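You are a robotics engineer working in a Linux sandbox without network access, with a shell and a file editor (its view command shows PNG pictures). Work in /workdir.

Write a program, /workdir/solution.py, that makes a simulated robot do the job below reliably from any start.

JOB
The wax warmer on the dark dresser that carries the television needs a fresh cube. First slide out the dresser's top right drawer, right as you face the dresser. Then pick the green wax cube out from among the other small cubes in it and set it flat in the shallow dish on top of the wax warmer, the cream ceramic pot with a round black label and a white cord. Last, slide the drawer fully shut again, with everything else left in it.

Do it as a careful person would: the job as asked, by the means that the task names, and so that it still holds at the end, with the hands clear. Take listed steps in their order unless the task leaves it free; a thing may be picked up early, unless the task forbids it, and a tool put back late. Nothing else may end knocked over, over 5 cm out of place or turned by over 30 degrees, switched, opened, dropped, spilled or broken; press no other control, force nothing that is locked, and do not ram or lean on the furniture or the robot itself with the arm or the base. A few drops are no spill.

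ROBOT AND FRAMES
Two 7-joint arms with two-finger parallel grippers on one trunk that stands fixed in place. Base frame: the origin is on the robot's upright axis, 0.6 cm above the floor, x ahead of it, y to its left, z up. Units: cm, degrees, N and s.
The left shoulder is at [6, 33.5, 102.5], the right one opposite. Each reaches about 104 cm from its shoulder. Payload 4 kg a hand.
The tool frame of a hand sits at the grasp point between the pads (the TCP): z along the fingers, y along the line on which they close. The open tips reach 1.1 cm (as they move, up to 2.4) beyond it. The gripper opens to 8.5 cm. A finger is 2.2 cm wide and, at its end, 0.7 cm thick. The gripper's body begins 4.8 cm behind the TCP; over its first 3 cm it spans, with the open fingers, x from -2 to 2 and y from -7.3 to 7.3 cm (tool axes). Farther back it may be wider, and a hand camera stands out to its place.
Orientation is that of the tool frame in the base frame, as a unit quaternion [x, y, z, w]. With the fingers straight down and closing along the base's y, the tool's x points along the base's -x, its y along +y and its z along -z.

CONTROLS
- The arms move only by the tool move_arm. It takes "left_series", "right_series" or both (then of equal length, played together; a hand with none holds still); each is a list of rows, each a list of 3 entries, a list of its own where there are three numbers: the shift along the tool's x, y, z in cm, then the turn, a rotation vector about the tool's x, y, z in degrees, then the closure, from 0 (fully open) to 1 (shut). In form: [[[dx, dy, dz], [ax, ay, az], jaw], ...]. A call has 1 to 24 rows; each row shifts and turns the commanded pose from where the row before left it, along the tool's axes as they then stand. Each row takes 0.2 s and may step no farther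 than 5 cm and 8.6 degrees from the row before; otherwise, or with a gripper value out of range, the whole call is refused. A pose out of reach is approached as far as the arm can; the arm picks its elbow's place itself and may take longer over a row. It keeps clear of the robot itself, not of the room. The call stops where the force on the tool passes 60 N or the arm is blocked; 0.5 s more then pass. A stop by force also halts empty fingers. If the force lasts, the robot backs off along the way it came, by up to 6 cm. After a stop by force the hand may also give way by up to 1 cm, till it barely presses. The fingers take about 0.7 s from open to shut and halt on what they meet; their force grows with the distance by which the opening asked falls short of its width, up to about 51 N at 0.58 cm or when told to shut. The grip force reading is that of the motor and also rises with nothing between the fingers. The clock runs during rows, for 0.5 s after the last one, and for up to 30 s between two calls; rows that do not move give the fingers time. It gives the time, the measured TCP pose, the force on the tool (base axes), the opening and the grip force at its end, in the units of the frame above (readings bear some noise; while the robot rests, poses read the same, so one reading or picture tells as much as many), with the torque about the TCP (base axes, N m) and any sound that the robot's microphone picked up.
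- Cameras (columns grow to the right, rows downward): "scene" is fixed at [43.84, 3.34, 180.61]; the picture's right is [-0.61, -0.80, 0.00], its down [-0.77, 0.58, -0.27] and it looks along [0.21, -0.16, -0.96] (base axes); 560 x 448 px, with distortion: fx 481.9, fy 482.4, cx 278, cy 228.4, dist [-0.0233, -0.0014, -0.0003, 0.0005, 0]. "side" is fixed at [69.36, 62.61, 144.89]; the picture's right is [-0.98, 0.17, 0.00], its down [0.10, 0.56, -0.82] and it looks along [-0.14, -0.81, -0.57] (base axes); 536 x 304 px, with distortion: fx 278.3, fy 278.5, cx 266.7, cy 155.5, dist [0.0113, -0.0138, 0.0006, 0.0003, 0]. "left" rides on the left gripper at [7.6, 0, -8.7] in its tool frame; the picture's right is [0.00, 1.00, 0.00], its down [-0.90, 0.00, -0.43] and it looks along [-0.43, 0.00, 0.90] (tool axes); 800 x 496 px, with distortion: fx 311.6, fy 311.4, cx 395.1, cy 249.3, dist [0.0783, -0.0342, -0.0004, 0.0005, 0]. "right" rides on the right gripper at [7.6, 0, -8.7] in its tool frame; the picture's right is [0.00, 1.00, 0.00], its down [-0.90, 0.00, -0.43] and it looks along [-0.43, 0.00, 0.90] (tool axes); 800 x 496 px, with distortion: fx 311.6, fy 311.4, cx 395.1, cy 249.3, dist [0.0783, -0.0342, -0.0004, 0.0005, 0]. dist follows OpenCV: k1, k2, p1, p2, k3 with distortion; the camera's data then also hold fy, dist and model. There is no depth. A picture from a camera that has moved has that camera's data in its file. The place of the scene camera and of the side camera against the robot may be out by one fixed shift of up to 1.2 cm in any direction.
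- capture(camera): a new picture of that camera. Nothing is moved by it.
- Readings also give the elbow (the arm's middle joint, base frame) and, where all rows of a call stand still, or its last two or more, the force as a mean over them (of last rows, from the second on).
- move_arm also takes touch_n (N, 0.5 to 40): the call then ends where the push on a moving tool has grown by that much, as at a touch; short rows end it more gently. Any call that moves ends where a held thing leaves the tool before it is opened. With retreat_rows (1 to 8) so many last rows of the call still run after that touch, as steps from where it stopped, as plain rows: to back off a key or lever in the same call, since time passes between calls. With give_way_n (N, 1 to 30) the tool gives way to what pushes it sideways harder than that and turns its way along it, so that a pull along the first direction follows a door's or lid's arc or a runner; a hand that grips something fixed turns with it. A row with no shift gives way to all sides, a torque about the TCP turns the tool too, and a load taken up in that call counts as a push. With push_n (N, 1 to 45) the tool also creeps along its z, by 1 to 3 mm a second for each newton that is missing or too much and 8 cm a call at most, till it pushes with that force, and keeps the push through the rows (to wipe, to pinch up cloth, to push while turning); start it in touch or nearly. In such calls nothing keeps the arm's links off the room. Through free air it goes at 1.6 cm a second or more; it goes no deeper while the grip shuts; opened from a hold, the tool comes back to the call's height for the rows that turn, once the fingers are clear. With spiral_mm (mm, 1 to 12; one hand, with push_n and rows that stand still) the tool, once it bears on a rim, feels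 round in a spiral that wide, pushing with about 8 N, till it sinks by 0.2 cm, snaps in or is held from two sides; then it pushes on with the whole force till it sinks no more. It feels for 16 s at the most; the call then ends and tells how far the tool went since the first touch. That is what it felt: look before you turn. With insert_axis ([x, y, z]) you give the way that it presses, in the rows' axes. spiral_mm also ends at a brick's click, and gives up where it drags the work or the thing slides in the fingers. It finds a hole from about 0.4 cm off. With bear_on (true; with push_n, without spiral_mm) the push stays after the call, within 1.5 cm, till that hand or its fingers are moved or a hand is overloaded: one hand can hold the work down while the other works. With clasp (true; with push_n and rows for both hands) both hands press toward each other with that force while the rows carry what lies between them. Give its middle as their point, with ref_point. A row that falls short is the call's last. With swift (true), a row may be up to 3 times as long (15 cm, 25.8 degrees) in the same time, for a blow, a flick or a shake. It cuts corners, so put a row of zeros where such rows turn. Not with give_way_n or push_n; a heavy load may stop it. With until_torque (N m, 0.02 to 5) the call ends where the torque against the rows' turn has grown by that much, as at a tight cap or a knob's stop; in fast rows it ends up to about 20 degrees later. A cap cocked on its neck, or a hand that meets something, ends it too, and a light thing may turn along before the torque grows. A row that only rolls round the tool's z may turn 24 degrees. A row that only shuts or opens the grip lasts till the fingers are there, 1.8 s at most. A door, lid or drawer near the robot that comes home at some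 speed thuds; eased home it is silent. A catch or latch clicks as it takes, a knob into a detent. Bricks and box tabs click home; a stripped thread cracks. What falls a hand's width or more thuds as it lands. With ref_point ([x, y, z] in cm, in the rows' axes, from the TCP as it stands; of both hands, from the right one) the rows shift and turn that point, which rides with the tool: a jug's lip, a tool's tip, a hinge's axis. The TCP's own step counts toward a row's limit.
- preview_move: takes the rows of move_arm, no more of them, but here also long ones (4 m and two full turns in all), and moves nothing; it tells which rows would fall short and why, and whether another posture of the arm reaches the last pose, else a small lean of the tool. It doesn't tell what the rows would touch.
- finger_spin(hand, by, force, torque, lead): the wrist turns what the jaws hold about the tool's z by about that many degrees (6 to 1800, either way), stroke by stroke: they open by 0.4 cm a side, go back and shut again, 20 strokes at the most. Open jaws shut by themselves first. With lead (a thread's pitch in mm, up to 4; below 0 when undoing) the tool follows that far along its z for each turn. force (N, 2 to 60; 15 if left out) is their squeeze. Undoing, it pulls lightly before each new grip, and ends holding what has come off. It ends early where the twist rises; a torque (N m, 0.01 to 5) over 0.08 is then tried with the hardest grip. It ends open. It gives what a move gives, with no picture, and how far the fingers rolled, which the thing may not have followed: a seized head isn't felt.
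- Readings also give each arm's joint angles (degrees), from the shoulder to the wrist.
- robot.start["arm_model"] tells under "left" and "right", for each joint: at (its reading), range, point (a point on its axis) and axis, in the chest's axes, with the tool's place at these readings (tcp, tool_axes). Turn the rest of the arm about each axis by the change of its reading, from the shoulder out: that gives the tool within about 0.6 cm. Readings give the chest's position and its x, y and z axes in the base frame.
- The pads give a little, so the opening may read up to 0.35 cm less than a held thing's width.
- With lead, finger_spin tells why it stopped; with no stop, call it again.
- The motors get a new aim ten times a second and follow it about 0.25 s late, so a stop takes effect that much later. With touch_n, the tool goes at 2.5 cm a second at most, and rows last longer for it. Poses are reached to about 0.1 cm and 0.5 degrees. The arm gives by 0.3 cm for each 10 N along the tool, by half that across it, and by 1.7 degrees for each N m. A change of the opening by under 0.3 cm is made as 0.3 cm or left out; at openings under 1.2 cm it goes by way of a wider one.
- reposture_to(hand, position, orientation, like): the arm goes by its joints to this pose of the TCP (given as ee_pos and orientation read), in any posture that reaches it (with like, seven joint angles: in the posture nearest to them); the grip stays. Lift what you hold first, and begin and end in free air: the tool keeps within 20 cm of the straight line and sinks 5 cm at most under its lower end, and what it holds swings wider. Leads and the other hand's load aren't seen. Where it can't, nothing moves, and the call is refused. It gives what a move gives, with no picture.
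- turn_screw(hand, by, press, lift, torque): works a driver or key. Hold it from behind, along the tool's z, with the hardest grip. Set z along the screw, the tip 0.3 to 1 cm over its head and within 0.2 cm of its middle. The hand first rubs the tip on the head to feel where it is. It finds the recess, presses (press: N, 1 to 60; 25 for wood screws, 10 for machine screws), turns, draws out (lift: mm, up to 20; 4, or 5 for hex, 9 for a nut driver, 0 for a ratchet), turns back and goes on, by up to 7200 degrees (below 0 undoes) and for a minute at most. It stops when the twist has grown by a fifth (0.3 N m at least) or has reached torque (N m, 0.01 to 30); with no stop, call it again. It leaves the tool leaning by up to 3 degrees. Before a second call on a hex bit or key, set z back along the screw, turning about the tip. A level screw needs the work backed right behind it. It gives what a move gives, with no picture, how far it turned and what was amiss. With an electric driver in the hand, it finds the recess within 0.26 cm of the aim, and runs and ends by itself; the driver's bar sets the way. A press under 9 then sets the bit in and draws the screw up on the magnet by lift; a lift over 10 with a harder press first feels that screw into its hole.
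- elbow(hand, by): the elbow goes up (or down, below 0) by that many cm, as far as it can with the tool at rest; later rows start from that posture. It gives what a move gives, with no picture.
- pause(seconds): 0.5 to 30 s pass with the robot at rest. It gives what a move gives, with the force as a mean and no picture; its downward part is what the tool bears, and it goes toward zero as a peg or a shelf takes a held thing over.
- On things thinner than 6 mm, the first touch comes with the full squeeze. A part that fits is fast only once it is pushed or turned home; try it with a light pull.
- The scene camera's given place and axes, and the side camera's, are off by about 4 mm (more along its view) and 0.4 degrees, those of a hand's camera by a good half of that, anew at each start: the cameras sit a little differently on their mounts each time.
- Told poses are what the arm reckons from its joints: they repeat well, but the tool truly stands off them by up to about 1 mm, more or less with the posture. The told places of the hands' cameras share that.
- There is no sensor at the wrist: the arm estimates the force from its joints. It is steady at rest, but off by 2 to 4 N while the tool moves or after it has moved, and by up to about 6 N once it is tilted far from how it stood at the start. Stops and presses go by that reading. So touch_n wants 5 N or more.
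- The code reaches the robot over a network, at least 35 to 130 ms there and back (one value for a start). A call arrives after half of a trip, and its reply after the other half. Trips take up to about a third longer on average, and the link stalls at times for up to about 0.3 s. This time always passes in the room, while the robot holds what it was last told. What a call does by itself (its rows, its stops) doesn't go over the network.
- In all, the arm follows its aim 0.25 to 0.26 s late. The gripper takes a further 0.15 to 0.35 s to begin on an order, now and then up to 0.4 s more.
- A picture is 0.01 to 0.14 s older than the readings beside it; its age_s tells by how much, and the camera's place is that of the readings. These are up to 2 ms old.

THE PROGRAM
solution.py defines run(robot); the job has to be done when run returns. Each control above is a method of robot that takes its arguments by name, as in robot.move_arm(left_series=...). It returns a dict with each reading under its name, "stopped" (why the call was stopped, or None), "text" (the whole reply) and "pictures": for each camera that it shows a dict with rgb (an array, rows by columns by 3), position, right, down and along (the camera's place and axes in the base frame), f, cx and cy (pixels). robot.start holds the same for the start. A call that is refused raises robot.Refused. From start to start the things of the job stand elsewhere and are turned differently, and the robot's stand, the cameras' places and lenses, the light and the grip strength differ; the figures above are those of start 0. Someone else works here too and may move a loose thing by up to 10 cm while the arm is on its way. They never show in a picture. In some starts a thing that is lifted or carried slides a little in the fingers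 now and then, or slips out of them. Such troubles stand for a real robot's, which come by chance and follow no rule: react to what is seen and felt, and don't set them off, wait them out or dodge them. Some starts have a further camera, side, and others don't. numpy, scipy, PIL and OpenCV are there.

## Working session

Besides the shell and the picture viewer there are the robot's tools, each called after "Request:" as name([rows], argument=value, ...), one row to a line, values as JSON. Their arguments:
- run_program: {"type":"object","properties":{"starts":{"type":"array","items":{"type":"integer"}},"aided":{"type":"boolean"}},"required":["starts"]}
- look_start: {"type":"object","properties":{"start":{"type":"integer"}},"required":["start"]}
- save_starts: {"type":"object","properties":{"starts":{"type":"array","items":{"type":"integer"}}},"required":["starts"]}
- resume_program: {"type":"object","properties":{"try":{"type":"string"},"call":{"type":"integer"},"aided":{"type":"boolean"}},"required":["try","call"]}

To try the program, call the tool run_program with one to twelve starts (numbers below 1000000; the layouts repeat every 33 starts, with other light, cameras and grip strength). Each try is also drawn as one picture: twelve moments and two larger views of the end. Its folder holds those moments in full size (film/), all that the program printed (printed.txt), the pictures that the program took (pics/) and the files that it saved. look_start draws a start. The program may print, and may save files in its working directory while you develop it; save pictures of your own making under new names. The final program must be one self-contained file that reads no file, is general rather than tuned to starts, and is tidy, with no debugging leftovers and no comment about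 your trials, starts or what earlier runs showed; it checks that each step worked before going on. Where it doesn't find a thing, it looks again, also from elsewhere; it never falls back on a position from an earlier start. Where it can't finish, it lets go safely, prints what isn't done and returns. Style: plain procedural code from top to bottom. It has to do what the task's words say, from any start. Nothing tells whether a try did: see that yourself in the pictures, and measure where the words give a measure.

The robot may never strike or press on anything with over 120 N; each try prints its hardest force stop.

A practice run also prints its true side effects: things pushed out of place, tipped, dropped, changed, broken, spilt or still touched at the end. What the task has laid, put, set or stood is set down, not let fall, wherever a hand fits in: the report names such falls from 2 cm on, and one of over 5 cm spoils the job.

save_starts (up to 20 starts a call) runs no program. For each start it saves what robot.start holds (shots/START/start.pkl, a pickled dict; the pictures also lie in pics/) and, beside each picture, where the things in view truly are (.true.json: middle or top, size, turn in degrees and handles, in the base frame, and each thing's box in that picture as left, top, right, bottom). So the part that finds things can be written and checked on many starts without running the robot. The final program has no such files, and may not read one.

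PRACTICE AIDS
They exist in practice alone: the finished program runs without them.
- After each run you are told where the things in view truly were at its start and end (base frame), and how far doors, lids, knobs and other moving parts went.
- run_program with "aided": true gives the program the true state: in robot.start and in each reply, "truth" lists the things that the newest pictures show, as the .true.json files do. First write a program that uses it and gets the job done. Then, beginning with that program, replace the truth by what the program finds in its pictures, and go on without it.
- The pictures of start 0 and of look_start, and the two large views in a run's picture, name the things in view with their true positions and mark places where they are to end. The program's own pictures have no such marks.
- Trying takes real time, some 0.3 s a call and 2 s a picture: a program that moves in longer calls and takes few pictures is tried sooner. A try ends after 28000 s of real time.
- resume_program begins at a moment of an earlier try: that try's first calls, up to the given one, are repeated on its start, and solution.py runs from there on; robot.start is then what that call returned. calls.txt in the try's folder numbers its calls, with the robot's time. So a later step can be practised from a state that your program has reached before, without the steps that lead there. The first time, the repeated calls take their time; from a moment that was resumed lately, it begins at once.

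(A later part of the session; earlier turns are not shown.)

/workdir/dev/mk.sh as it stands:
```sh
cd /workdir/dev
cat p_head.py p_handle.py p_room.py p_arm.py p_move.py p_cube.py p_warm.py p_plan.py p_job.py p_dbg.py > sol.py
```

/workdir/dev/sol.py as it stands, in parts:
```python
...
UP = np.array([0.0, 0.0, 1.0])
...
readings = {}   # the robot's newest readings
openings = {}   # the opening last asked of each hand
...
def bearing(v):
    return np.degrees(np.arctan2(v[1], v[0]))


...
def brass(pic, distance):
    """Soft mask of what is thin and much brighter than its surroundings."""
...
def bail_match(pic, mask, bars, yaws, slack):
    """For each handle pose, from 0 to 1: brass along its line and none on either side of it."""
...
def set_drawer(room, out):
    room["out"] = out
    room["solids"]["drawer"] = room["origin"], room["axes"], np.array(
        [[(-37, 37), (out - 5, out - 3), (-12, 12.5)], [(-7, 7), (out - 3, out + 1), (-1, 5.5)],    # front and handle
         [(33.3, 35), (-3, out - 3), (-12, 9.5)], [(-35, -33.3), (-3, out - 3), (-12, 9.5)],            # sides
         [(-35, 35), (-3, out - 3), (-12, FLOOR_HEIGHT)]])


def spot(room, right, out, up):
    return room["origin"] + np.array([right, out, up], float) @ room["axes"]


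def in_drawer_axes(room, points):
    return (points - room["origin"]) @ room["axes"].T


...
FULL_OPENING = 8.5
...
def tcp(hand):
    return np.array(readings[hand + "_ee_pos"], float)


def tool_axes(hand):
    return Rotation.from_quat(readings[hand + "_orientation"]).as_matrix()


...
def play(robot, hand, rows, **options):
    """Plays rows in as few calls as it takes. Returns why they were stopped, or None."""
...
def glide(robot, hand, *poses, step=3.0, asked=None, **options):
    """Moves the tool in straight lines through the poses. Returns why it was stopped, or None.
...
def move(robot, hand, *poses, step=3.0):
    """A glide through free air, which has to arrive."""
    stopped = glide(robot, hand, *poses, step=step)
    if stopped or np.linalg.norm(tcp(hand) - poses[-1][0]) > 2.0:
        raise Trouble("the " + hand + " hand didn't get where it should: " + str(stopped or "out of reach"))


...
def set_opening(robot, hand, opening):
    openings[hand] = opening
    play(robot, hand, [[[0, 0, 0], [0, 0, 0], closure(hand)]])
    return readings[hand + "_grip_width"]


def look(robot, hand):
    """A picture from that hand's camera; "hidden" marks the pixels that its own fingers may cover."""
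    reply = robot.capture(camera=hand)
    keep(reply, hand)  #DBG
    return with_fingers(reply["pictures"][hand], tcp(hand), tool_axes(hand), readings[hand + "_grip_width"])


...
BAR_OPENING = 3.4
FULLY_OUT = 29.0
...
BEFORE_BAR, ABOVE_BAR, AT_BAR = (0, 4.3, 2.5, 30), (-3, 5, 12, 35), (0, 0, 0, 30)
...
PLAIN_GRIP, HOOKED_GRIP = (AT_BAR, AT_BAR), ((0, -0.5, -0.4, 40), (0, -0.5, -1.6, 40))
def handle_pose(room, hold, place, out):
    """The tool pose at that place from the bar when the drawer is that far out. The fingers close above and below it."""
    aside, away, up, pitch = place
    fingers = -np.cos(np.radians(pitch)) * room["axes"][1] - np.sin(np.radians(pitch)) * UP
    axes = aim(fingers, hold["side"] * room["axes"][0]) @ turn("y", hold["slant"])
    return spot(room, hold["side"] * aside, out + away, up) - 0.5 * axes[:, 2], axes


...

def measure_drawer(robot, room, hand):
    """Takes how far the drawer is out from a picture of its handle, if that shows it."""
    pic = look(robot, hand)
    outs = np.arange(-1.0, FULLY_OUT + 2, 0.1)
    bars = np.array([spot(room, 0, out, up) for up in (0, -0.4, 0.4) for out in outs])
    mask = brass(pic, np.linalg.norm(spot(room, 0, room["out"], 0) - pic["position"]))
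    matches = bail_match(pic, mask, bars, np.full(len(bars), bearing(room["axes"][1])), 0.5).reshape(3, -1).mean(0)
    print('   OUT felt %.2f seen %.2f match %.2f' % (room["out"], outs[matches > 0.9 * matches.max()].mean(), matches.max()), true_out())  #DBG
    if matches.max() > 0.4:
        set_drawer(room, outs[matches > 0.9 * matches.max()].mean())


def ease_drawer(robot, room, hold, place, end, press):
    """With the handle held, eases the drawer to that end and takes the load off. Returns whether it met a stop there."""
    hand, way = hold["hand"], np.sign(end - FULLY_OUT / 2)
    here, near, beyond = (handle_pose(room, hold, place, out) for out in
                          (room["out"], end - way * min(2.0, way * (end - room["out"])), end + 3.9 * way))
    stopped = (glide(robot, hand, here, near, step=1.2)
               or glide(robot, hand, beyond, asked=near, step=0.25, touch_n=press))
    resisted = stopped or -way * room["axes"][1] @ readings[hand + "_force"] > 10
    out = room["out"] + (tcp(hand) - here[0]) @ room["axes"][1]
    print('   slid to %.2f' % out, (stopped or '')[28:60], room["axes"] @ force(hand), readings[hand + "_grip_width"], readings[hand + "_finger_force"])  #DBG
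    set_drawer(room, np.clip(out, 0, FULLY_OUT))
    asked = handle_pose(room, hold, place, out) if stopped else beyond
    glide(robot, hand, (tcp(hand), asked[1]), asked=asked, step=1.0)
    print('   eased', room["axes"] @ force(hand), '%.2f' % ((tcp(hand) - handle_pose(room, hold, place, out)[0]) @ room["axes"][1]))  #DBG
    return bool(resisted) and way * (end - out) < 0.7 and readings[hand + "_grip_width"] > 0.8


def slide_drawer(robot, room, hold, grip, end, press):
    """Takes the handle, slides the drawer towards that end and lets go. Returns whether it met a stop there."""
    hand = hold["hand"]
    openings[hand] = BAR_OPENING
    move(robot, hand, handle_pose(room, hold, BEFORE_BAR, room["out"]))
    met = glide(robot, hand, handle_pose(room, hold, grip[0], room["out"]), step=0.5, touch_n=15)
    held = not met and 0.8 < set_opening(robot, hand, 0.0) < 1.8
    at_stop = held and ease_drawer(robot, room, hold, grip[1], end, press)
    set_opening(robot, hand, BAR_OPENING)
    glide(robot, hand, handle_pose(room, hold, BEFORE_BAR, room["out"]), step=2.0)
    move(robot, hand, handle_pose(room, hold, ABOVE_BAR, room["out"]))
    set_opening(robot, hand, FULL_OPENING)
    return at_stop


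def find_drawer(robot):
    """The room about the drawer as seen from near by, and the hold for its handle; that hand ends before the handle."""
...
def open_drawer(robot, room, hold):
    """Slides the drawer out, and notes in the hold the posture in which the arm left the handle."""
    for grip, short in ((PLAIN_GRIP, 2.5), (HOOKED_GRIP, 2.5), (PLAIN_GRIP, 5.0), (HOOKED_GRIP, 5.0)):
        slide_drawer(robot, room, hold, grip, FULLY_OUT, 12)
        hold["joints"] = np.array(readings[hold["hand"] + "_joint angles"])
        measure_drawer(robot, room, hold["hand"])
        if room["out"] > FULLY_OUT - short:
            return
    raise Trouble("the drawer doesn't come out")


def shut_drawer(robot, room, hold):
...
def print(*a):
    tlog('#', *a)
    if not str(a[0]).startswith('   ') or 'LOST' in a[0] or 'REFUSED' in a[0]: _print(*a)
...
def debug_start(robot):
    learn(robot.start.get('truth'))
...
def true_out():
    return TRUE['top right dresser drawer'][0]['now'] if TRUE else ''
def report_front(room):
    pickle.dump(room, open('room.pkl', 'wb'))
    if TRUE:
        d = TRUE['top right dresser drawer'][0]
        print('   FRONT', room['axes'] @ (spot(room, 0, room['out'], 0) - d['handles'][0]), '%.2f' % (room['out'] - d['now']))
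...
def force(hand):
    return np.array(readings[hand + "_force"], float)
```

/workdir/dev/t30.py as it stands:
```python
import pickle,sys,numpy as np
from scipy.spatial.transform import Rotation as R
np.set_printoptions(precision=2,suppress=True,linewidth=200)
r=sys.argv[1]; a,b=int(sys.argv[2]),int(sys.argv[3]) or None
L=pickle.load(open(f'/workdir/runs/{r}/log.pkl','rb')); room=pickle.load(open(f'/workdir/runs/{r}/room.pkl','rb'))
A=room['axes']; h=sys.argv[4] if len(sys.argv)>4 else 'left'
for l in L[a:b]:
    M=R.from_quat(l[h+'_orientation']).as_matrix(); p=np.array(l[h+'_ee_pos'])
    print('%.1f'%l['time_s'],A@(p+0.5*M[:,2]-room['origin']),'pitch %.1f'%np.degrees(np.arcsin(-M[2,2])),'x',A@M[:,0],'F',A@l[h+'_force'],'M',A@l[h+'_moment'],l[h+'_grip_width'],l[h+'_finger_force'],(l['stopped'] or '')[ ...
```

```bash
cd /workdir/dev; cp sol.py ../solution.py; for r in ../runs/020_*; do echo $r; grep '^#' $r/moves.txt | grep -v 'HOLD\|FRONT' | sed 's/: the force on the tool changed/touch/' | cut -c1-100; done; python3 t30.py 020_start33 8 42 | cut -c1-150; grep -B4 -A3 'POSTURE' ../runs/020_start33/moves.txt | cut -c1-200
```

```text
../runs/020_start15
#    slid to 28.76 )touch [-1.12 -2.06  0.2 ] 1.25 39.7
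#    eased [ -7.16  -9.42 -20.8 ] 0.00
#    OUT felt 28.76 seen 28.80 match 0.89 28.86
#    OUT felt 28.80 seen 28.80 match 0.87 28.86
#    slid to -0.07 )touch [-1.58  4.35  1.3 ] 1.25 39.8
#    eased [-1.76  3.79  1.3 ] -0.00
#    SHUT True [ 79.39  -3.92  66.21 131.49   0.01] -0.0
#    slid to 29.01 )touch [ 1.48 -2.43  0.2 ] 1.25 39.9
#    eased [ 1.9  -1.39  1.7 ] -0.01
#    OUT felt 29.00 seen 28.80 match 0.89 28.86
#    OUT felt 28.80 seen 28.80 match 0.88 28.86
#    slid to -0.09 )touch [-0.45  4.28 -1.2 ] 1.25 39.7
#    eased [ 0.88  2.78 -1.1 ] 0.01
#    SHUT True [ 79.4   -3.92  66.22 131.62   0.03] -0.0
../runs/020_start33
#    slid to 29.13 )touch [-1.36 -5.99 -0.7 ] 1.23 24.0
#    eased [ -5.39  -8.2  -21.5 ] 0.19
#    OUT felt 29.00 seen 28.95 match 0.91 28.86
#    OUT felt 28.95 seen 29.00 match 0.90 28.86
#    slid to -1.68 )touch [-1.24  1.31 -0.4 ] 1.57 17.0
#    eased [3.98 6.76 9.5 ] -0.14
#    SHUT True [ 80.86  -3.77  66.17 130.08   0.3 ] 0.0
#    slid to 5.78 : the held thing left the tool;  [-0.26 -2.18 -1.3 ] 0.0 17.5
#    eased [ 0.64 -2.47  0.  ] 0.09
#    OUT felt 5.78 seen 1.10 match 0.96 0.91
# POSTURE OFF [ 22.9  10.8  -7.  -38.8   7.3 -23.1 -34.3]
#    OUT felt 1.10 seen 1.10 match 0.92 0.91
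#    slid to 0.96 touch  [-0.66 -2.78 -0.5 ] 1.23 23.5
#    eased [-0.41 -2.31 -0.4 ] -0.00
#    SHUT False [ 80.28  -3.1   66.15 130.2    1.23] 0.91
#    OUT felt 0.96 seen 1.35 match 0.41 0.91
#    slid to -1.40 )touch [-2.33 -8.1  -0.8 ] 1.4 21.7
#    eased [6.67 2.48 9.4 ] -0.04
#    SHUT True [ 80.86  -3.77  66.2  130.09   0.31] 0.0
../runs/020_start36
#    slid to 28.83 )touch [ 1.81  3.35 -1.9 ] 1.24 91.1
#    eased [ -2.67  -2.75 -20.8 ] -0.00
#    OUT felt 28.83 seen 28.60 match 0.94 28.83
#    OUT felt 28.60 seen 28.60 match 0.89 28.83
#    slid to -0.14 )touch [-3.09  7.76 -2.3 ] 1.24 90.7
#    eased [-2.37  9.1  -2.2 ] 0.00
#    SHUT True [ 75.77  -0.21  67.8  128.46  -0.15] -0.0
#    slid to 28.96 )touch [ 1.03  0.31 -5.2 ] 1.24 90.6
#    eased [ 1.7   3.65 -1.4 ] -0.00
#    OUT felt 28.96 seen 28.60 match 0.92 28.84
#    OUT felt 28.60 seen 28.60 match 0.88 28.84
#    slid to 0.04 )touch [-5.4   4.39 -1.5 ] 1.24 91.0
#    eased [-4.52  5.86 -1.5 ] 0.00
#    SHUT True [ 75.86  -0.34  67.67 128.52  -0.32] -0.0
../runs/020_start43
#    slid to 28.50 )touch [3.29 1.3  2.1 ] 1.29 49.3
#    eased [ 11.05  -2.88 -25.7 ] -0.00
#    OUT felt 28.50 seen 28.70 match 0.33 28.62
#    OUT felt 28.50 seen 28.65 match 0.34 28.62
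#    slid to -0.20 )touch [1.97 4.39 1.5 ] 1.2 49.7
#    eased [-6.45  0.99 -4.  ] 0.00
#    SHUT True [ 61.4   50.83  65.79 177.26  -0.24] 0.01
#    slid to 28.68 )touch [1.95 2.39 2.2 ] 1.23 49.4
#    eased [12.92  3.22 -2.6 ] -0.00
#    OUT felt 28.68 seen 28.90 match 0.32 28.86
#    OUT felt 28.68 seen 28.85 match 0.29 28.86
#    slid to -0.29 )touch [1.83 3.7  1.1 ] 1.2 49.9
#    eased [-5.83  1.26 -2.1 ] -0.00
#    SHUT True [ 61.34  50.88  65.88 177.1   -0.24] 0.01
../runs/020_start44
#    slid to 28.65 )touch [ 0.91 -0.93  1.6 ] 1.21 26.7
#    eased [ -2.78  -7.89 -21.6 ] 0.08
#    OUT felt 28.65 seen 28.60 match 0.95 28.86
#    OUT felt 28.60 seen 28.60 match 0.95 28.86
#    slid to -1.32 )touch [-0.35  0.5   0.1 ] 1.29 26.2
#    eased [3.23 4.42 7.6 ] 0.00
#    SHUT True [ 77.27   3.43  67.44 134.32  -0.12] -0.0
#    slid to 29.92 )touch [1.14 0.55 2.3 ] 1.29 26.4
#    eased [ -2.52  -3.58 -10.1 ] -0.01
#    OUT felt 29.00 seen 28.65 match 0.98 28.86
#    OUT felt 28.65 seen 28.65 match 0.95 28.86
#    slid to -1.27 )touch [ 1.57  1.4  -0.5 ] 1.21 26.8
#    eased [5.39 7.64 7.9 ] 0.00
#    SHUT True [ 77.29   3.4   67.43 134.31  -0.13] -0.0
27.3 [ 0.05  3.7  -0.44] pitch 39.6 x [ 1.    0.   -0.01] F [-1.2  -1.53  0.  ] M [-0.23  0.21  0.06] 3.36 0.1  ["left joints allow a turn about the t
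28.7 [ 0.08  3.63 -0.23] pitch 39.9 x [ 1.   -0.01  0.  ] F [0.22 0.05 2.3 ] M [-0.06  0.4   0.17] 1.23 24.0  ["left joints allow a turn about the too
33.6 [ 0.14 24.63 -0.24] pitch 38.2 x [ 1.    0.01 -0.01] F [  3.24 -19.37  14.5 ] M [0.  0.2 0.3] 1.23 24.1  ["left joints allow a turn about the too
38.2 [ 0.16 28.62 -0.22] pitch 38.1 x [ 1.  0. -0.] F [-1.36 -5.99 -0.7 ] M [-0.34  0.19  0.24] 1.23 24.0 stopped in row 20 (left hand): ["left joints
39.1 [ 0.23 28.81 -0.07] pitch 38.9 x [ 1. -0.  0.] F [ -5.39  -8.2  -21.5 ] M [-0.05  0.06  0.06] 1.23 23.8  ["left joints allow a turn about the too
40.7 [ 0.24 28.82 -0.07] pitch 38.9 x [ 1. -0.  0.] F [-0.52 -1.09 -2.1 ] M [ 0.16  0.01 -0.21] 3.39 0.1  ["left joints allow a turn about the tool's 
42.0 [ 0.07 33.22  3.59] pitch 29.3 x [ 1.    0.01 -0.01] F [-0.03 -1.98 -1.3 ] M [0.09 0.1  0.21] 3.39 0.0  ["left joints allow a turn about the tool
43.4 [-2.98 34.05 12.05] pitch 34.9 x [ 1.   -0.   -0.01] F [-0.54 -2.15 -2.  ] M [0.02 0.15 0.05] 3.39 0.0  ["left joints allow a turn about the tool
44.7 [-3.   34.04 12.02] pitch 34.9 x [ 1.   -0.01 -0.  ] F [-0.8  -1.85 -1.5 ] M [0.   0.17 0.04] 8.47 0.0  ["left joints allow a turn about the tool
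45.6 [-3.   34.04 12.02] pitch 34.9 x [ 1.   -0.01 -0.  ] F [-0.78 -1.71 -1.5 ] M [0.01 0.18 0.04] 8.47 0.1  ["left joints allow a turn about the tool
46.5 [-3.02 33.95 12.04] pitch 34.9 x [1. 0. 0.] F [-1.36 -2.58 -1.9 ] M [0.07 0.21 0.02] 8.47 0.2  []
48.0 [-0.03 33.36  2.42] pitch 30.0 x [ 1. -0. -0.] F [-1.13 -2.39 -0.4 ] M [-0.17  0.16  0.07] 3.36 0.0  ["left joints allow a turn about the tool's 
50.5 [-0.02 28.89 -0.02] pitch 30.1 x [1. 0. 0.] F [-1.2  -0.75 -0.7 ] M [-0.    0.25  0.03] 3.36 0.1  ["left joints allow a turn about the tool's z o
51.9 [-0.02 28.95 -0.01] pitch 30.2 x [ 1. -0.  0.] F [-1.09  0.52  0.1 ] M [-0.05  0.3  -0.02] 1.23 23.6  ["left joints allow a turn about the tool's
57.2 [-0.25  3.01 -0.51] pitch 30.8 x [ 1.   -0.01 -0.  ] F [ 0.88 16.96 -0.8 ] M [0.07 0.11 0.12] 1.19 23.8  ["left joints allow a turn about the too
62.2 [-0.37 -1.67 -1.11] pitch 30.8 x [ 1.   -0.   -0.01] F [-1.24  1.31 -0.4 ] M [0.02 0.12 0.03] 1.57 17.0 stopped in row 22 (left hand): ["left joi
63.2 [-0.43 -1.82 -1.23] pitch 30.3 x [ 1.    0.   -0.01] F [3.98 6.76 9.5 ] M [-0.06  0.07 -0.01] 1.47 17.1  ["left joints allow a turn about the too
65.0 [-0.45 -1.65 -1.53] pitch 30.7 x [ 1.   -0.   -0.01] F [-0.35  1.66 -2.4 ] M [0.02 0.16 0.03] 3.67 0.0  ["left joints allow a turn about the tool
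66.3 [-0.25  4.32  1.8 ] pitch 30.6 x [ 1.   -0.01  0.01] F [-1.   -1.76 -1.5 ] M [-0.04  0.2  -0.07] 3.43 0.1  ["left joints allow a turn about the t
68.4 [-3.04  5.02 12.09] pitch 34.6 x [1. 0. 0.] F [ 0.37 -1.52 -1.3 ] M [0.03 0.09 0.08] 3.43 0.0  ["left joints allow a turn about the tool's z of: 
70.5 [-3.07  5.02 11.99] pitch 34.7 x [1. 0. 0.] F [ 0.19 -1.15 -0.5 ] M [-0.08  0.11  0.12] 8.5 0.1  ["left joints allow a turn about the tool's z of
71.9 [-3.01  8.02  3.02] pitch 29.8 x [ 1.   -0.   -0.01] F [-1.29 -0.95 -0.3 ] M [ 0.05  0.21 -0.07] 8.5 0.1  ["left joints allow a turn about the to
73.3 [-1.93 15.96  8.04] pitch 29.9 x [ 1. -0.  0.] F [-0.83 -3.05 -1.7 ] M [-0.02  0.07 -0.01] 8.5 0.2  ["left joints allow a turn about the tool's z
74.9 [-15.99  16.93  11.84] pitch 35.0 x [1. 0. 0.] F [ 0.02 -0.64 -1.8 ] M [0.18 0.11 0.21] 8.5 0.1  ["left joints allow a turn about the tool's z of
77.8 [-0.06  4.32  2.51] pitch 30.2 x [ 1. -0.  0.] F [ 0.52 -2.17 -2.  ] M [ 0.06 -0.03  0.15] 3.43 0.0  ["left joints allow a turn about the tool's 
80.4 [ 0.06 -0.01  0.06] pitch 30.2 x [ 1. -0.  0.] F [-0.97 -0.56 -0.3 ] M [-0.03  0.25 -0.03] 3.43 0.0  ["left joints allow a turn about the tool's 
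82.5 [ 0.07  0.04 -0.07] pitch 30.3 x [ 1.   -0.    0.01] F [-1.3   1.39 -2.6 ] M [0.14 0.36 0.2 ] 1.23 23.7  ["left joints allow a turn about the too
84.3 [-0.05  5.78  0.27] pitch 29.6 x [ 1.    0.   -0.01] F [-0.26 -2.18 -1.3 ] M [0.04 0.1  0.17] 0.0 17.5 stopped in row 7 (left hand):  ["left join
85.8 [-0.16  5.87  0.32] pitch 29.7 x [ 1.    0.   -0.01] F [ 0.64 -2.47  0.  ] M [-0.06  0.04  0.29] 0.0 17.7  ["left joints allow a turn about the t
87.2 [-0.06  5.88  0.42] pitch 29.7 x [ 1.    0.   -0.01] F [ 0.49 -2.6   0.  ] M [-0.11 -0.    0.23] 3.39 0.0  ["left joints allow a turn about the t
88.3 [-0.11 10.09  2.46] pitch 29.8 x [ 1. -0.  0.] F [-0.7 -1.5 -1.5] M [ 0.17  0.02 -0.06] 3.39 0.1  ["left joints allow a turn about the tool's z o
89.8 [-2.97 10.8  12.  ] pitch 35.1 x [ 1. -0. -0.] F [-0.9  -1.41 -0.9 ] M [-0.02  0.13  0.11] 3.39 0.1  ["left joints allow a turn about the tool's 
91.3 [-2.95 10.79 11.98] pitch 35.1 x [ 1. -0. -0.] F [-0.97 -1.34 -0.9 ] M [-0.01  0.12  0.11] 8.5 0.1  ["left joints allow a turn about the tool's z
92.3 [-2.95 10.79 11.97] pitch 35.1 x [ 1. -0. -0.] F [-0.9  -1.41 -0.9 ] M [-0.01  0.12  0.11] 8.5 0.0  ["left joints allow a turn about the tool's z
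   picture 8
#    OUT felt 5.78 seen 1.10 match 0.96 0.91
  92.3 left [76.1   6.43 78.41] F [1.6, -0.5, -0.9] w 8.5 0.0 J [-5.5, 64.7, -23.2, 84.6, -104.8, 20.2, -118.9] None []
   route 2 1 5.5
# POSTURE OFF [ 22.9  10.8  -7.  -38.8   7.3 -23.1 -34.3]
  93.8 left [79.12  2.85 78.4 ] F [0.6, -0.3, -0.7] w 8.5 0.1 J [5.6, 65.2, -9.6, 76.2, -100.3, 26.2, -135.6] None []
   picture 9
#    OUT felt 1.10 seen 1.10 match 0.92 0.91
```

```bash
cd /workdir/dev; grep HOLD ../runs/020_start43/moves.txt; ls ../runs/020_start43/pics | head -30 | tr '\n' ' '; cat mont.py
```

```text
#    HOLD 5.0 {'hand': 'left', 'side': 1, 'slant': 35, 'joints': array([-70.34,  67.98,   0.  ,  74.27, 126.56, -82.1 ,  34.26])}
000_left.json 000_left.png 000_right.json 000_right.png 000_scene.json 000_scene.png 000_side.json 000_side.png 008_left.json 008_left.png 010_left.json 010_left.png 012_left.json 012_left.png 027_left.json 027_left.png 031_left.json 031_left.png 047_left.json 047_left.png 049_left.json 049_left.png 051_left.json 051_left.png 065_left.json 065_left.png 069_left.json 069_left.png 084_left.json 084_left.png import sys, cv2, numpy as np
def mont(files, out, cols, w):
    ims=[]
    for f in files:
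        im=cv2.imread(f)
        if im is None: continue
        h=int(im.shape[0]*w/im.shape[1]); im=cv2.resize(im,(w,h),interpolation=cv2.INTER_AREA)
        cv2.putText(im,f[-28:],(3,12),0,0.4,(0,255,255),1)
        ims.append(im)
    H=max(i.shape[0] for i in ims)
    ims=[cv2.copyMakeBorder(i,0,H-i.shape[0],0,0,0) for i in ims]
    while len(ims)%cols: ims.append(np.zeros_like(ims[0]))
    cv2.imwrite(out,np.vstack([np.hstack(ims[i:i+cols]) for i in range(0,len(ims),cols)]))
if __name__=='__main__':
    mont(sys.argv[4:],sys.argv[1],int(sys.argv[2]),int(sys.argv[3]))
```

```bash
cd /workdir/dev; P=../runs/020_start43/pics; python3 mont.py m1.png 2 560 $P/027_left.png $P/012_left.png
```

```text
(no output)
```

View /workdir/dev/m1.png

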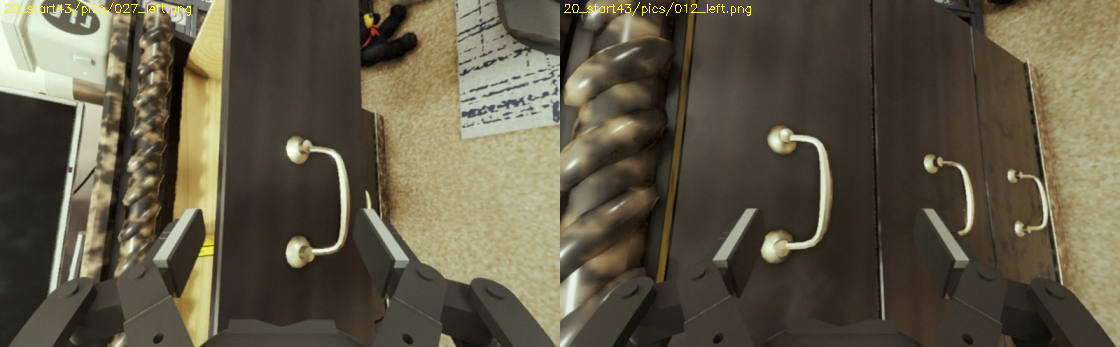

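```bash
cd /workdir/dev; python3 - <<'E'
s=open('p_job.py').read()
old=s[s.index('def measure_drawer('):s.index('def slide_drawer(')]
new='''def measure_drawer(robot, room, hand):
    """Takes how far the drawer is out from a picture of its handle, if that shows it."""
    pic = look(robot, hand)
    outs = np.arange(-1.0, FULLY_OUT + 2, 0.1)
    places = np.stack(np.meshgrid(np.arange(-1.2, 1.3, 0.4), outs, (-0.4, 0.0, 0.4), indexing="ij"), -1)
    mask = brass(pic, np.linalg.norm(spot(room, 0, room["out"], 0) - pic["position"]))
    matches = bail_match(pic, mask, room["origin"] + places @ room["axes"], bearing(room["axes"][1]), 0.5).mean(2).max(0)
    print('   OUT felt %.2f seen %.2f match %.2f' % (room["out"], outs[matches > 0.9 * matches.max()].mean(), matches.max()), true_out())  #DBG
    if matches.max() > 0.35:
        set_drawer(room, np.median(outs[matches > 0.9 * matches.max()]))


def ease_drawer(robot, room, hold, place, end, press):
    """With the handle held, eases the drawer to that end and takes the load off. Returns whether it met a stop there."""
    hand, way = hold["hand"], np.sign(end - FULLY_OUT / 2)
    here, near, beyond = (handle_pose(room, hold, place, out) for out in
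                          (room["out"], end - way * min(2.0, way * (end - room["out"])), end + 3.9 * way))
    stopped = (glide(robot, hand, here, near, step=1.2)
               or glide(robot, hand, beyond, asked=near, step=0.25, touch_n=press))
    resisted = stopped or -way * room["axes"][1] @ readings[hand + "_force"] > 10
    out = room["out"] + (tcp(hand) - here[0]) @ room["axes"][1]
    print('   slid to %.2f' % out, (stopped or '')[28:60], room["axes"] @ force(hand), readings[hand + "_grip_width"], readings[hand + "_finger_force"])  #DBG
    set_drawer(room, np.clip(out, 0, FULLY_OUT))
    if not stopped:
        glide(robot, hand, (tcp(hand), beyond[1]), asked=beyond, step=1.0)
    return bool(resisted) and way * (end - out) < 0.7 and readings[hand + "_grip_width"] > 0.8


'''
s=s.replace(old,new)
s=s.replace("((PLAIN_GRIP, 2.5), (HOOKED_GRIP, 2.5), (PLAIN_GRIP, 5.0), (HOOKED_GRIP, 5.0))","((PLAIN_GRIP, 2.5), (HOOKED_GRIP, 2.5), (HOOKED_GRIP, 5.0), (PLAIN_GRIP, 5.0))")
open('p_job.py','w').write(s)
E
sh mk.sh; cat sol.py > ../solution.py; cat >> ../solution.py <<'E'

def run(robot):
    readings.update(robot.start)
    openings.update(left=FULL_OPENING, right=FULL_OPENING)
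    debug_start(robot)
    room, hold = find_drawer(robot)
    report_front(room)
    hand = hold["hand"]
    slide_drawer(robot, room, hold, PLAIN_GRIP, 0.0, 15)
    # force over the first centimetres
    openings[hand] = BAR_OPENING
    move(robot, hand, handle_pose(room, hold, BEFORE_BAR, room["out"]))
    glide(robot, hand, handle_pose(room, hold, HOOKED_GRIP[0], room["out"]), step=0.5, touch_n=15)
    set_opening(robot, hand, 0.0)
    axes = tool_axes(hand)
    play(robot, hand, [[((-0.6 * UP) @ axes).tolist(), [0, 0, 0], 1.0]] * 2)
    o = []
    for i in range(12):
        play(robot, hand, [[((0.5 * room["axes"][1]) @ axes).tolist(), [0, 0, 0], 1.0]])
        o.append('%.1f/%.1f:%.0f' % (*in_drawer_axes(room, tcp(hand))[1:], room["axes"][1] @ force(hand)))
    print('PROFILE', *o)
    ease_drawer(robot, room, hold, HOOKED_GRIP[0], 0.0, 40)
    set_opening(robot, hand, BAR_OPENING)
    glide(robot, hand, handle_pose(room, hold, BEFORE_BAR, room["out"]), step=2.0)
    open_drawer(robot, room, hold)
    shut_drawer(robot, room, hold)
E
```

```text
(no output)
```

Request:
run_program(starts=[33,44,15,43], aided=true)

```text
start 33: the program ran to its end; ended at 115 s after 68 calls; force stops 0; side effects: none; picture: runs/021_start33/film.png
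truly, at the start (base frame, cm): top right dresser drawer middle [89.6, -13.7, 65.4], slid to 3.83 (shut 0.0, open 28.9); wax warmer dish top [65.1, -32.4, 100.5], turned -128.0 degrees; wax warmer middle [63.6, -34.3, 95.4], turned -128.0 degrees; wax warmer switch middle [67.0, -26.7, 92.4], turned to -12.0 degrees (shut -12.0, open 12.0)
truly, at the end (base frame, cm): top right dresser drawer middle [92.1, -16.6, 65.4], slid to -0.0 (shut 0.0, open 28.9); wax warmer dish top [65.1, -32.4, 100.5], turned -128.0 degrees; trinket dish middle [120.0, 19.6, 89.2], turned -140.0 degrees; wax warmer middle [63.6, -34.3, 95.4], turned -128.0 degrees; wax warmer switch middle [67.0, -26.7, 92.4], turned to -12.0 degrees (shut -12.0, open 12.0)
truly, parts that move: top right dresser drawer slides from 0 (shut) to 289 (open) mm: 38.3 at the start, 0 to 286.8 on the way, -0 at the end; wax warmer switch turns from -12 (shut) to 12 (open) degrees: -12 at the start, -12 to -12 on the way, -12 at the end; television power button slides from 0 (shut) to 2 (open) mm: -0 at the start, -0 to -0 on the way, -0 at the end; middle right dresser drawer slides from 0 (shut) to 289 (open) mm: 0 at the start, 0 to 0 on the way, 0 at the end
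PROFILE -0.2/-0.1:-4 -0.2/-0.1:-18 0.2/-0.1:-20 0.7/-0.1:-21 1.1/-0.1:-20 1.6/-0.1:-21 2.1/-0.1:-20 2.6/-0.1:-22 3.0/-0.1:-21 3.6/-0.1:-20 4.0/-0.1:-21 4.5/-0.1:-20

start 44: the program ran to its end; ended at 122 s after 68 calls; force stops 0; side effects: none; picture: runs/021_start44/film.png
truly, at the start (base frame, cm): top right dresser drawer middle [86.2, -5.6, 66.7], slid to 4.01 (shut 0.0, open 28.9); wax cube middle [76.3, -18.6, 61.2], turned -20.0 degrees; wax warmer dish top [63.2, -26.1, 101.9], turned -124.0 degrees; wax warmer middle [61.9, -28.2, 96.7], turned -124.0 degrees; wax warmer switch middle [64.7, -20.3, 93.7], turned to -12.0 degrees (shut -12.0, open 12.0); jar candle middle [74.1, -33.6, 95.2], turned -136.0 degrees
truly, at the end (base frame, cm): top right dresser drawer middle [89.0, -8.5, 66.7], slid to -0.0 (shut 0.0, open 28.9); wax warmer dish top [63.2, -26.1, 101.9], turned -124.0 degrees; wax warmer middle [61.9, -28.2, 96.7], turned -124.0 degrees; wax warmer switch middle [64.7, -20.3, 93.7], turned to -12.0 degrees (shut -12.0, open 12.0); trinket dish middle [114.3, 29.6, 90.6], turned -136.0 degrees; jar candle middle [74.1, -33.6, 95.2], turned -136.0 degrees
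truly, parts that move: top right dresser drawer slides from 0 (shut) to 289 (open) mm: 40.1 at the start, 0 to 286.1 on the way, -0 at the end; wax warmer switch turns from -12 (shut) to 12 (open) degrees: -12 at the start, -12 to -12 on the way, -12 at the end; middle right dresser drawer slides from 0 (shut) to 289 (open) mm: 0 at the start, 0 to 0 on the way, 0 at the end
PROFILE -0.2/-0.0:-1 -0.2/-0.0:-12 0.0/-0.0:-17 0.5/-0.0:-18 1.0/-0.0:-19 1.5/-0.0:-18 1.9/-0.0:-17 2.5/-0.0:-18 2.9/-0.0:-19 3.5/-0.0:-17 3.9/-0.0:-20 4.4/-0.0:-19

start 15: the program ran to its end; ended at 113 s after 68 calls; force stops 1, the hardest at 70 N; side effects: none; picture: runs/021_start15/film.png
truly, at the start (base frame, cm): top right dresser drawer middle [90.5, -16.7, 65.1], slid to 0.0 (shut 0.0, open 28.9); wax warmer dish top [63.8, -33.0, 100.3], turned -126.0 degrees; wax warmer middle [62.4, -35.0, 95.1], turned -126.0 degrees; wax warmer switch middle [65.6, -27.3, 92.1], turned to -12.0 degrees (shut -12.0, open 12.0); television power button middle [76.5, -33.8, 99.3], slid to -0.0 (shut 0.0, open 0.2)
truly, at the end (base frame, cm): top right dresser drawer middle [90.5, -16.7, 65.1], slid to -0.0 (shut 0.0, open 28.9); wax warmer dish top [63.8, -33.0, 100.3], turned -126.0 degrees; wax warmer middle [62.4, -35.0, 95.1], turned -126.0 degrees; wax warmer switch middle [65.6, -27.3, 92.1], turned to -12.0 degrees (shut -12.0, open 12.0); trinket dish middle [117.7, 20.1, 89.1], turned -138.0 degrees; television power button middle [76.5, -33.8, 99.3], slid to -0.0 (shut 0.0, open 0.2)
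truly, parts that move: top right dresser drawer slides from 0 (shut) to 289 (open) mm: 0 at the start, 0 to 288.6 on the way, -0 at the end; wax warmer switch turns from -12 (shut) to 12 (open) degrees: -12 at the start, -12 to -12 on the way, -12 at the end; television power button slides from 0 (shut) to 2 (open) mm: -0 at the start, -0 to -0 on the way, -0 at the end; middle right dresser drawer slides from 0 (shut) to 289 (open) mm: 0 at the start, 0 to 0 on the way, 0 at the end
PROFILE -0.2/-0.1:-4 -0.2/-0.1:-19 -0.2/-0.1:-29 0.2/-0.1:-29 0.7/-0.1:-32 1.1/-0.1:-31 1.6/-0.1:-30 2.1/-0.1:-32 2.5/-0.1:-32 3.0/-0.1:-30 3.5/-0.1:-32 4.0/-0.1:-32

start 43: the program ran to its end; ended at 103 s after 67 calls; force stops 0; side effects: none; picture: runs/021_start43/film.png
truly, at the start (base frame, cm): top right dresser drawer middle [77.8, 49.5, 65.4], slid to 0.0 (shut 0.0, open 28.9); wax warmer dish top [69.7, 19.4, 100.5], turned -83.0 degrees; wax warmer switch middle [67.0, 24.7, 92.4], turned to -12.0 degrees (shut -12.0, open 12.0); wax warmer middle [70.0, 16.9, 95.4], turned -83.0 degrees; television power button middle [79.5, 27.5, 99.5], slid to -0.0 (shut 0.0, open 0.2)
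truly, at the end (base frame, cm): top right dresser drawer middle [77.8, 49.5, 65.4], slid to 0.0 (shut 0.0, open 28.9); wax warmer dish top [69.7, 19.4, 100.5], turned -83.0 degrees; wax warmer middle [70.0, 16.9, 95.4], turned -83.0 degrees; wax warmer switch middle [67.0, 24.7, 92.4], turned to -12.0 degrees (shut -12.0, open 12.0)
truly, parts that move: top right dresser drawer slides from 0 (shut) to 289 (open) mm: 0 at the start, 0 to 288.6 on the way, 0 at the end; wax warmer switch turns from -12 (shut) to 12 (open) degrees: -12 at the start, -12 to -12 on the way, -12 at the end; television power button slides from 0 (shut) to 2 (open) mm: -0 at the start, -0 to -0 on the way, -0 at the end; middle right dresser drawer slides from 0 (shut) to 289 (open) mm: 0 at the start, 0 to 0 on the way, 0 at the end
PROFILE -0.3/0.0:-0 0.2/0.0:-1 0.7/0.0:-0 1.3/0.0:-0 1.7/-0.0:-1 2.3/-0.0:-1 2.8/0.0:-1 3.2/-0.0:-1 3.8/-0.0:-0 4.2/-0.0:-1 4.8/-0.0:-1 5.3/-0.0:-2
```

```bash
cd /workdir/dev; cp sol.py ../solution.py; for r in ../runs/021_*; do echo $r; grep '^#' $r/moves.txt | grep -v 'HOLD\|FRONT\|PROFILE' | sed 's/: the force on the tool changed/touch/' | cut -c1-100; done
```

```text
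../runs/021_start15
#    slid to -0.06 touch  [-1.91  2.31  1.7 ] 1.25 39.7
#    slid to -1.15 ): the force on the tool passed  [-0.26  0.44  3.6 ] 1.54 32.9
#    slid to 28.89 )touch [-1.86 -3.78  0.3 ] 1.25 40.1
#    OUT felt 28.89 seen 28.80 match 0.89 28.86
#    OUT felt 28.80 seen 28.75 match 0.86 28.86
#    slid to -0.15 )touch [0.33 5.51 1.2 ] 1.25 39.7
#    SHUT True [ 79.45  -3.97  66.16 131.6   -0.03] -0.0
../runs/021_start33
#    slid to -1.56 )touch [-0.79 -2.63 -0.6 ] 1.57 17.5
#    slid to -1.28  [ 7.4  34.15 12.1 ] 1.19 18.2
#    slid to 31.06 )touch [-2.75  7.89 -6.  ] 0.0 19.4
#    OUT felt 29.00 seen 28.75 match 0.96 28.68
#    OUT felt 28.75 seen 28.75 match 0.92 28.68
#    slid to -1.69 )touch [-0.29 -0.9   0.1 ] 1.5 17.3
#    SHUT True [ 80.8   -3.74  66.13 130.12   0.31] -0.0
../runs/021_start43
#    slid to -0.28 touch  [0.72 3.66 3.7 ] 1.23 49.9
#    slid to -0.67 )touch [2.42 5.26 4.3 ] 1.41 47.6
#    slid to 28.76 )touch [0.55 0.87 1.9 ] 1.23 50.0
#    OUT felt 28.76 seen 28.75 match 0.91 28.86
#    OUT felt 28.75 seen 28.70 match 0.91 28.86
#    slid to -0.22 )touch [-0.15  5.72  1.  ] 1.2 50.2
#    SHUT True [ 61.46  50.88  65.8  177.    -0.31] 0.0
../runs/021_start44
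#    slid to -1.90 )touch [0.8  1.62 0.8 ] 1.56 19.7
#    slid to -1.58  [ 5.53 23.27 12.6 ] 1.17 21.2
#    slid to 30.46 )touch [0.03 7.71 1.3 ] 0.0 21.7
#    OUT felt 29.00 seen 28.40 match 0.95 28.61
#    OUT felt 28.40 seen 28.40 match 0.93 28.61
#    slid to -1.24 )touch [-0.05  1.91  0.1 ] 1.21 26.3
#    SHUT True [ 77.26   3.43  67.42 134.29  -0.11] -0.0
```

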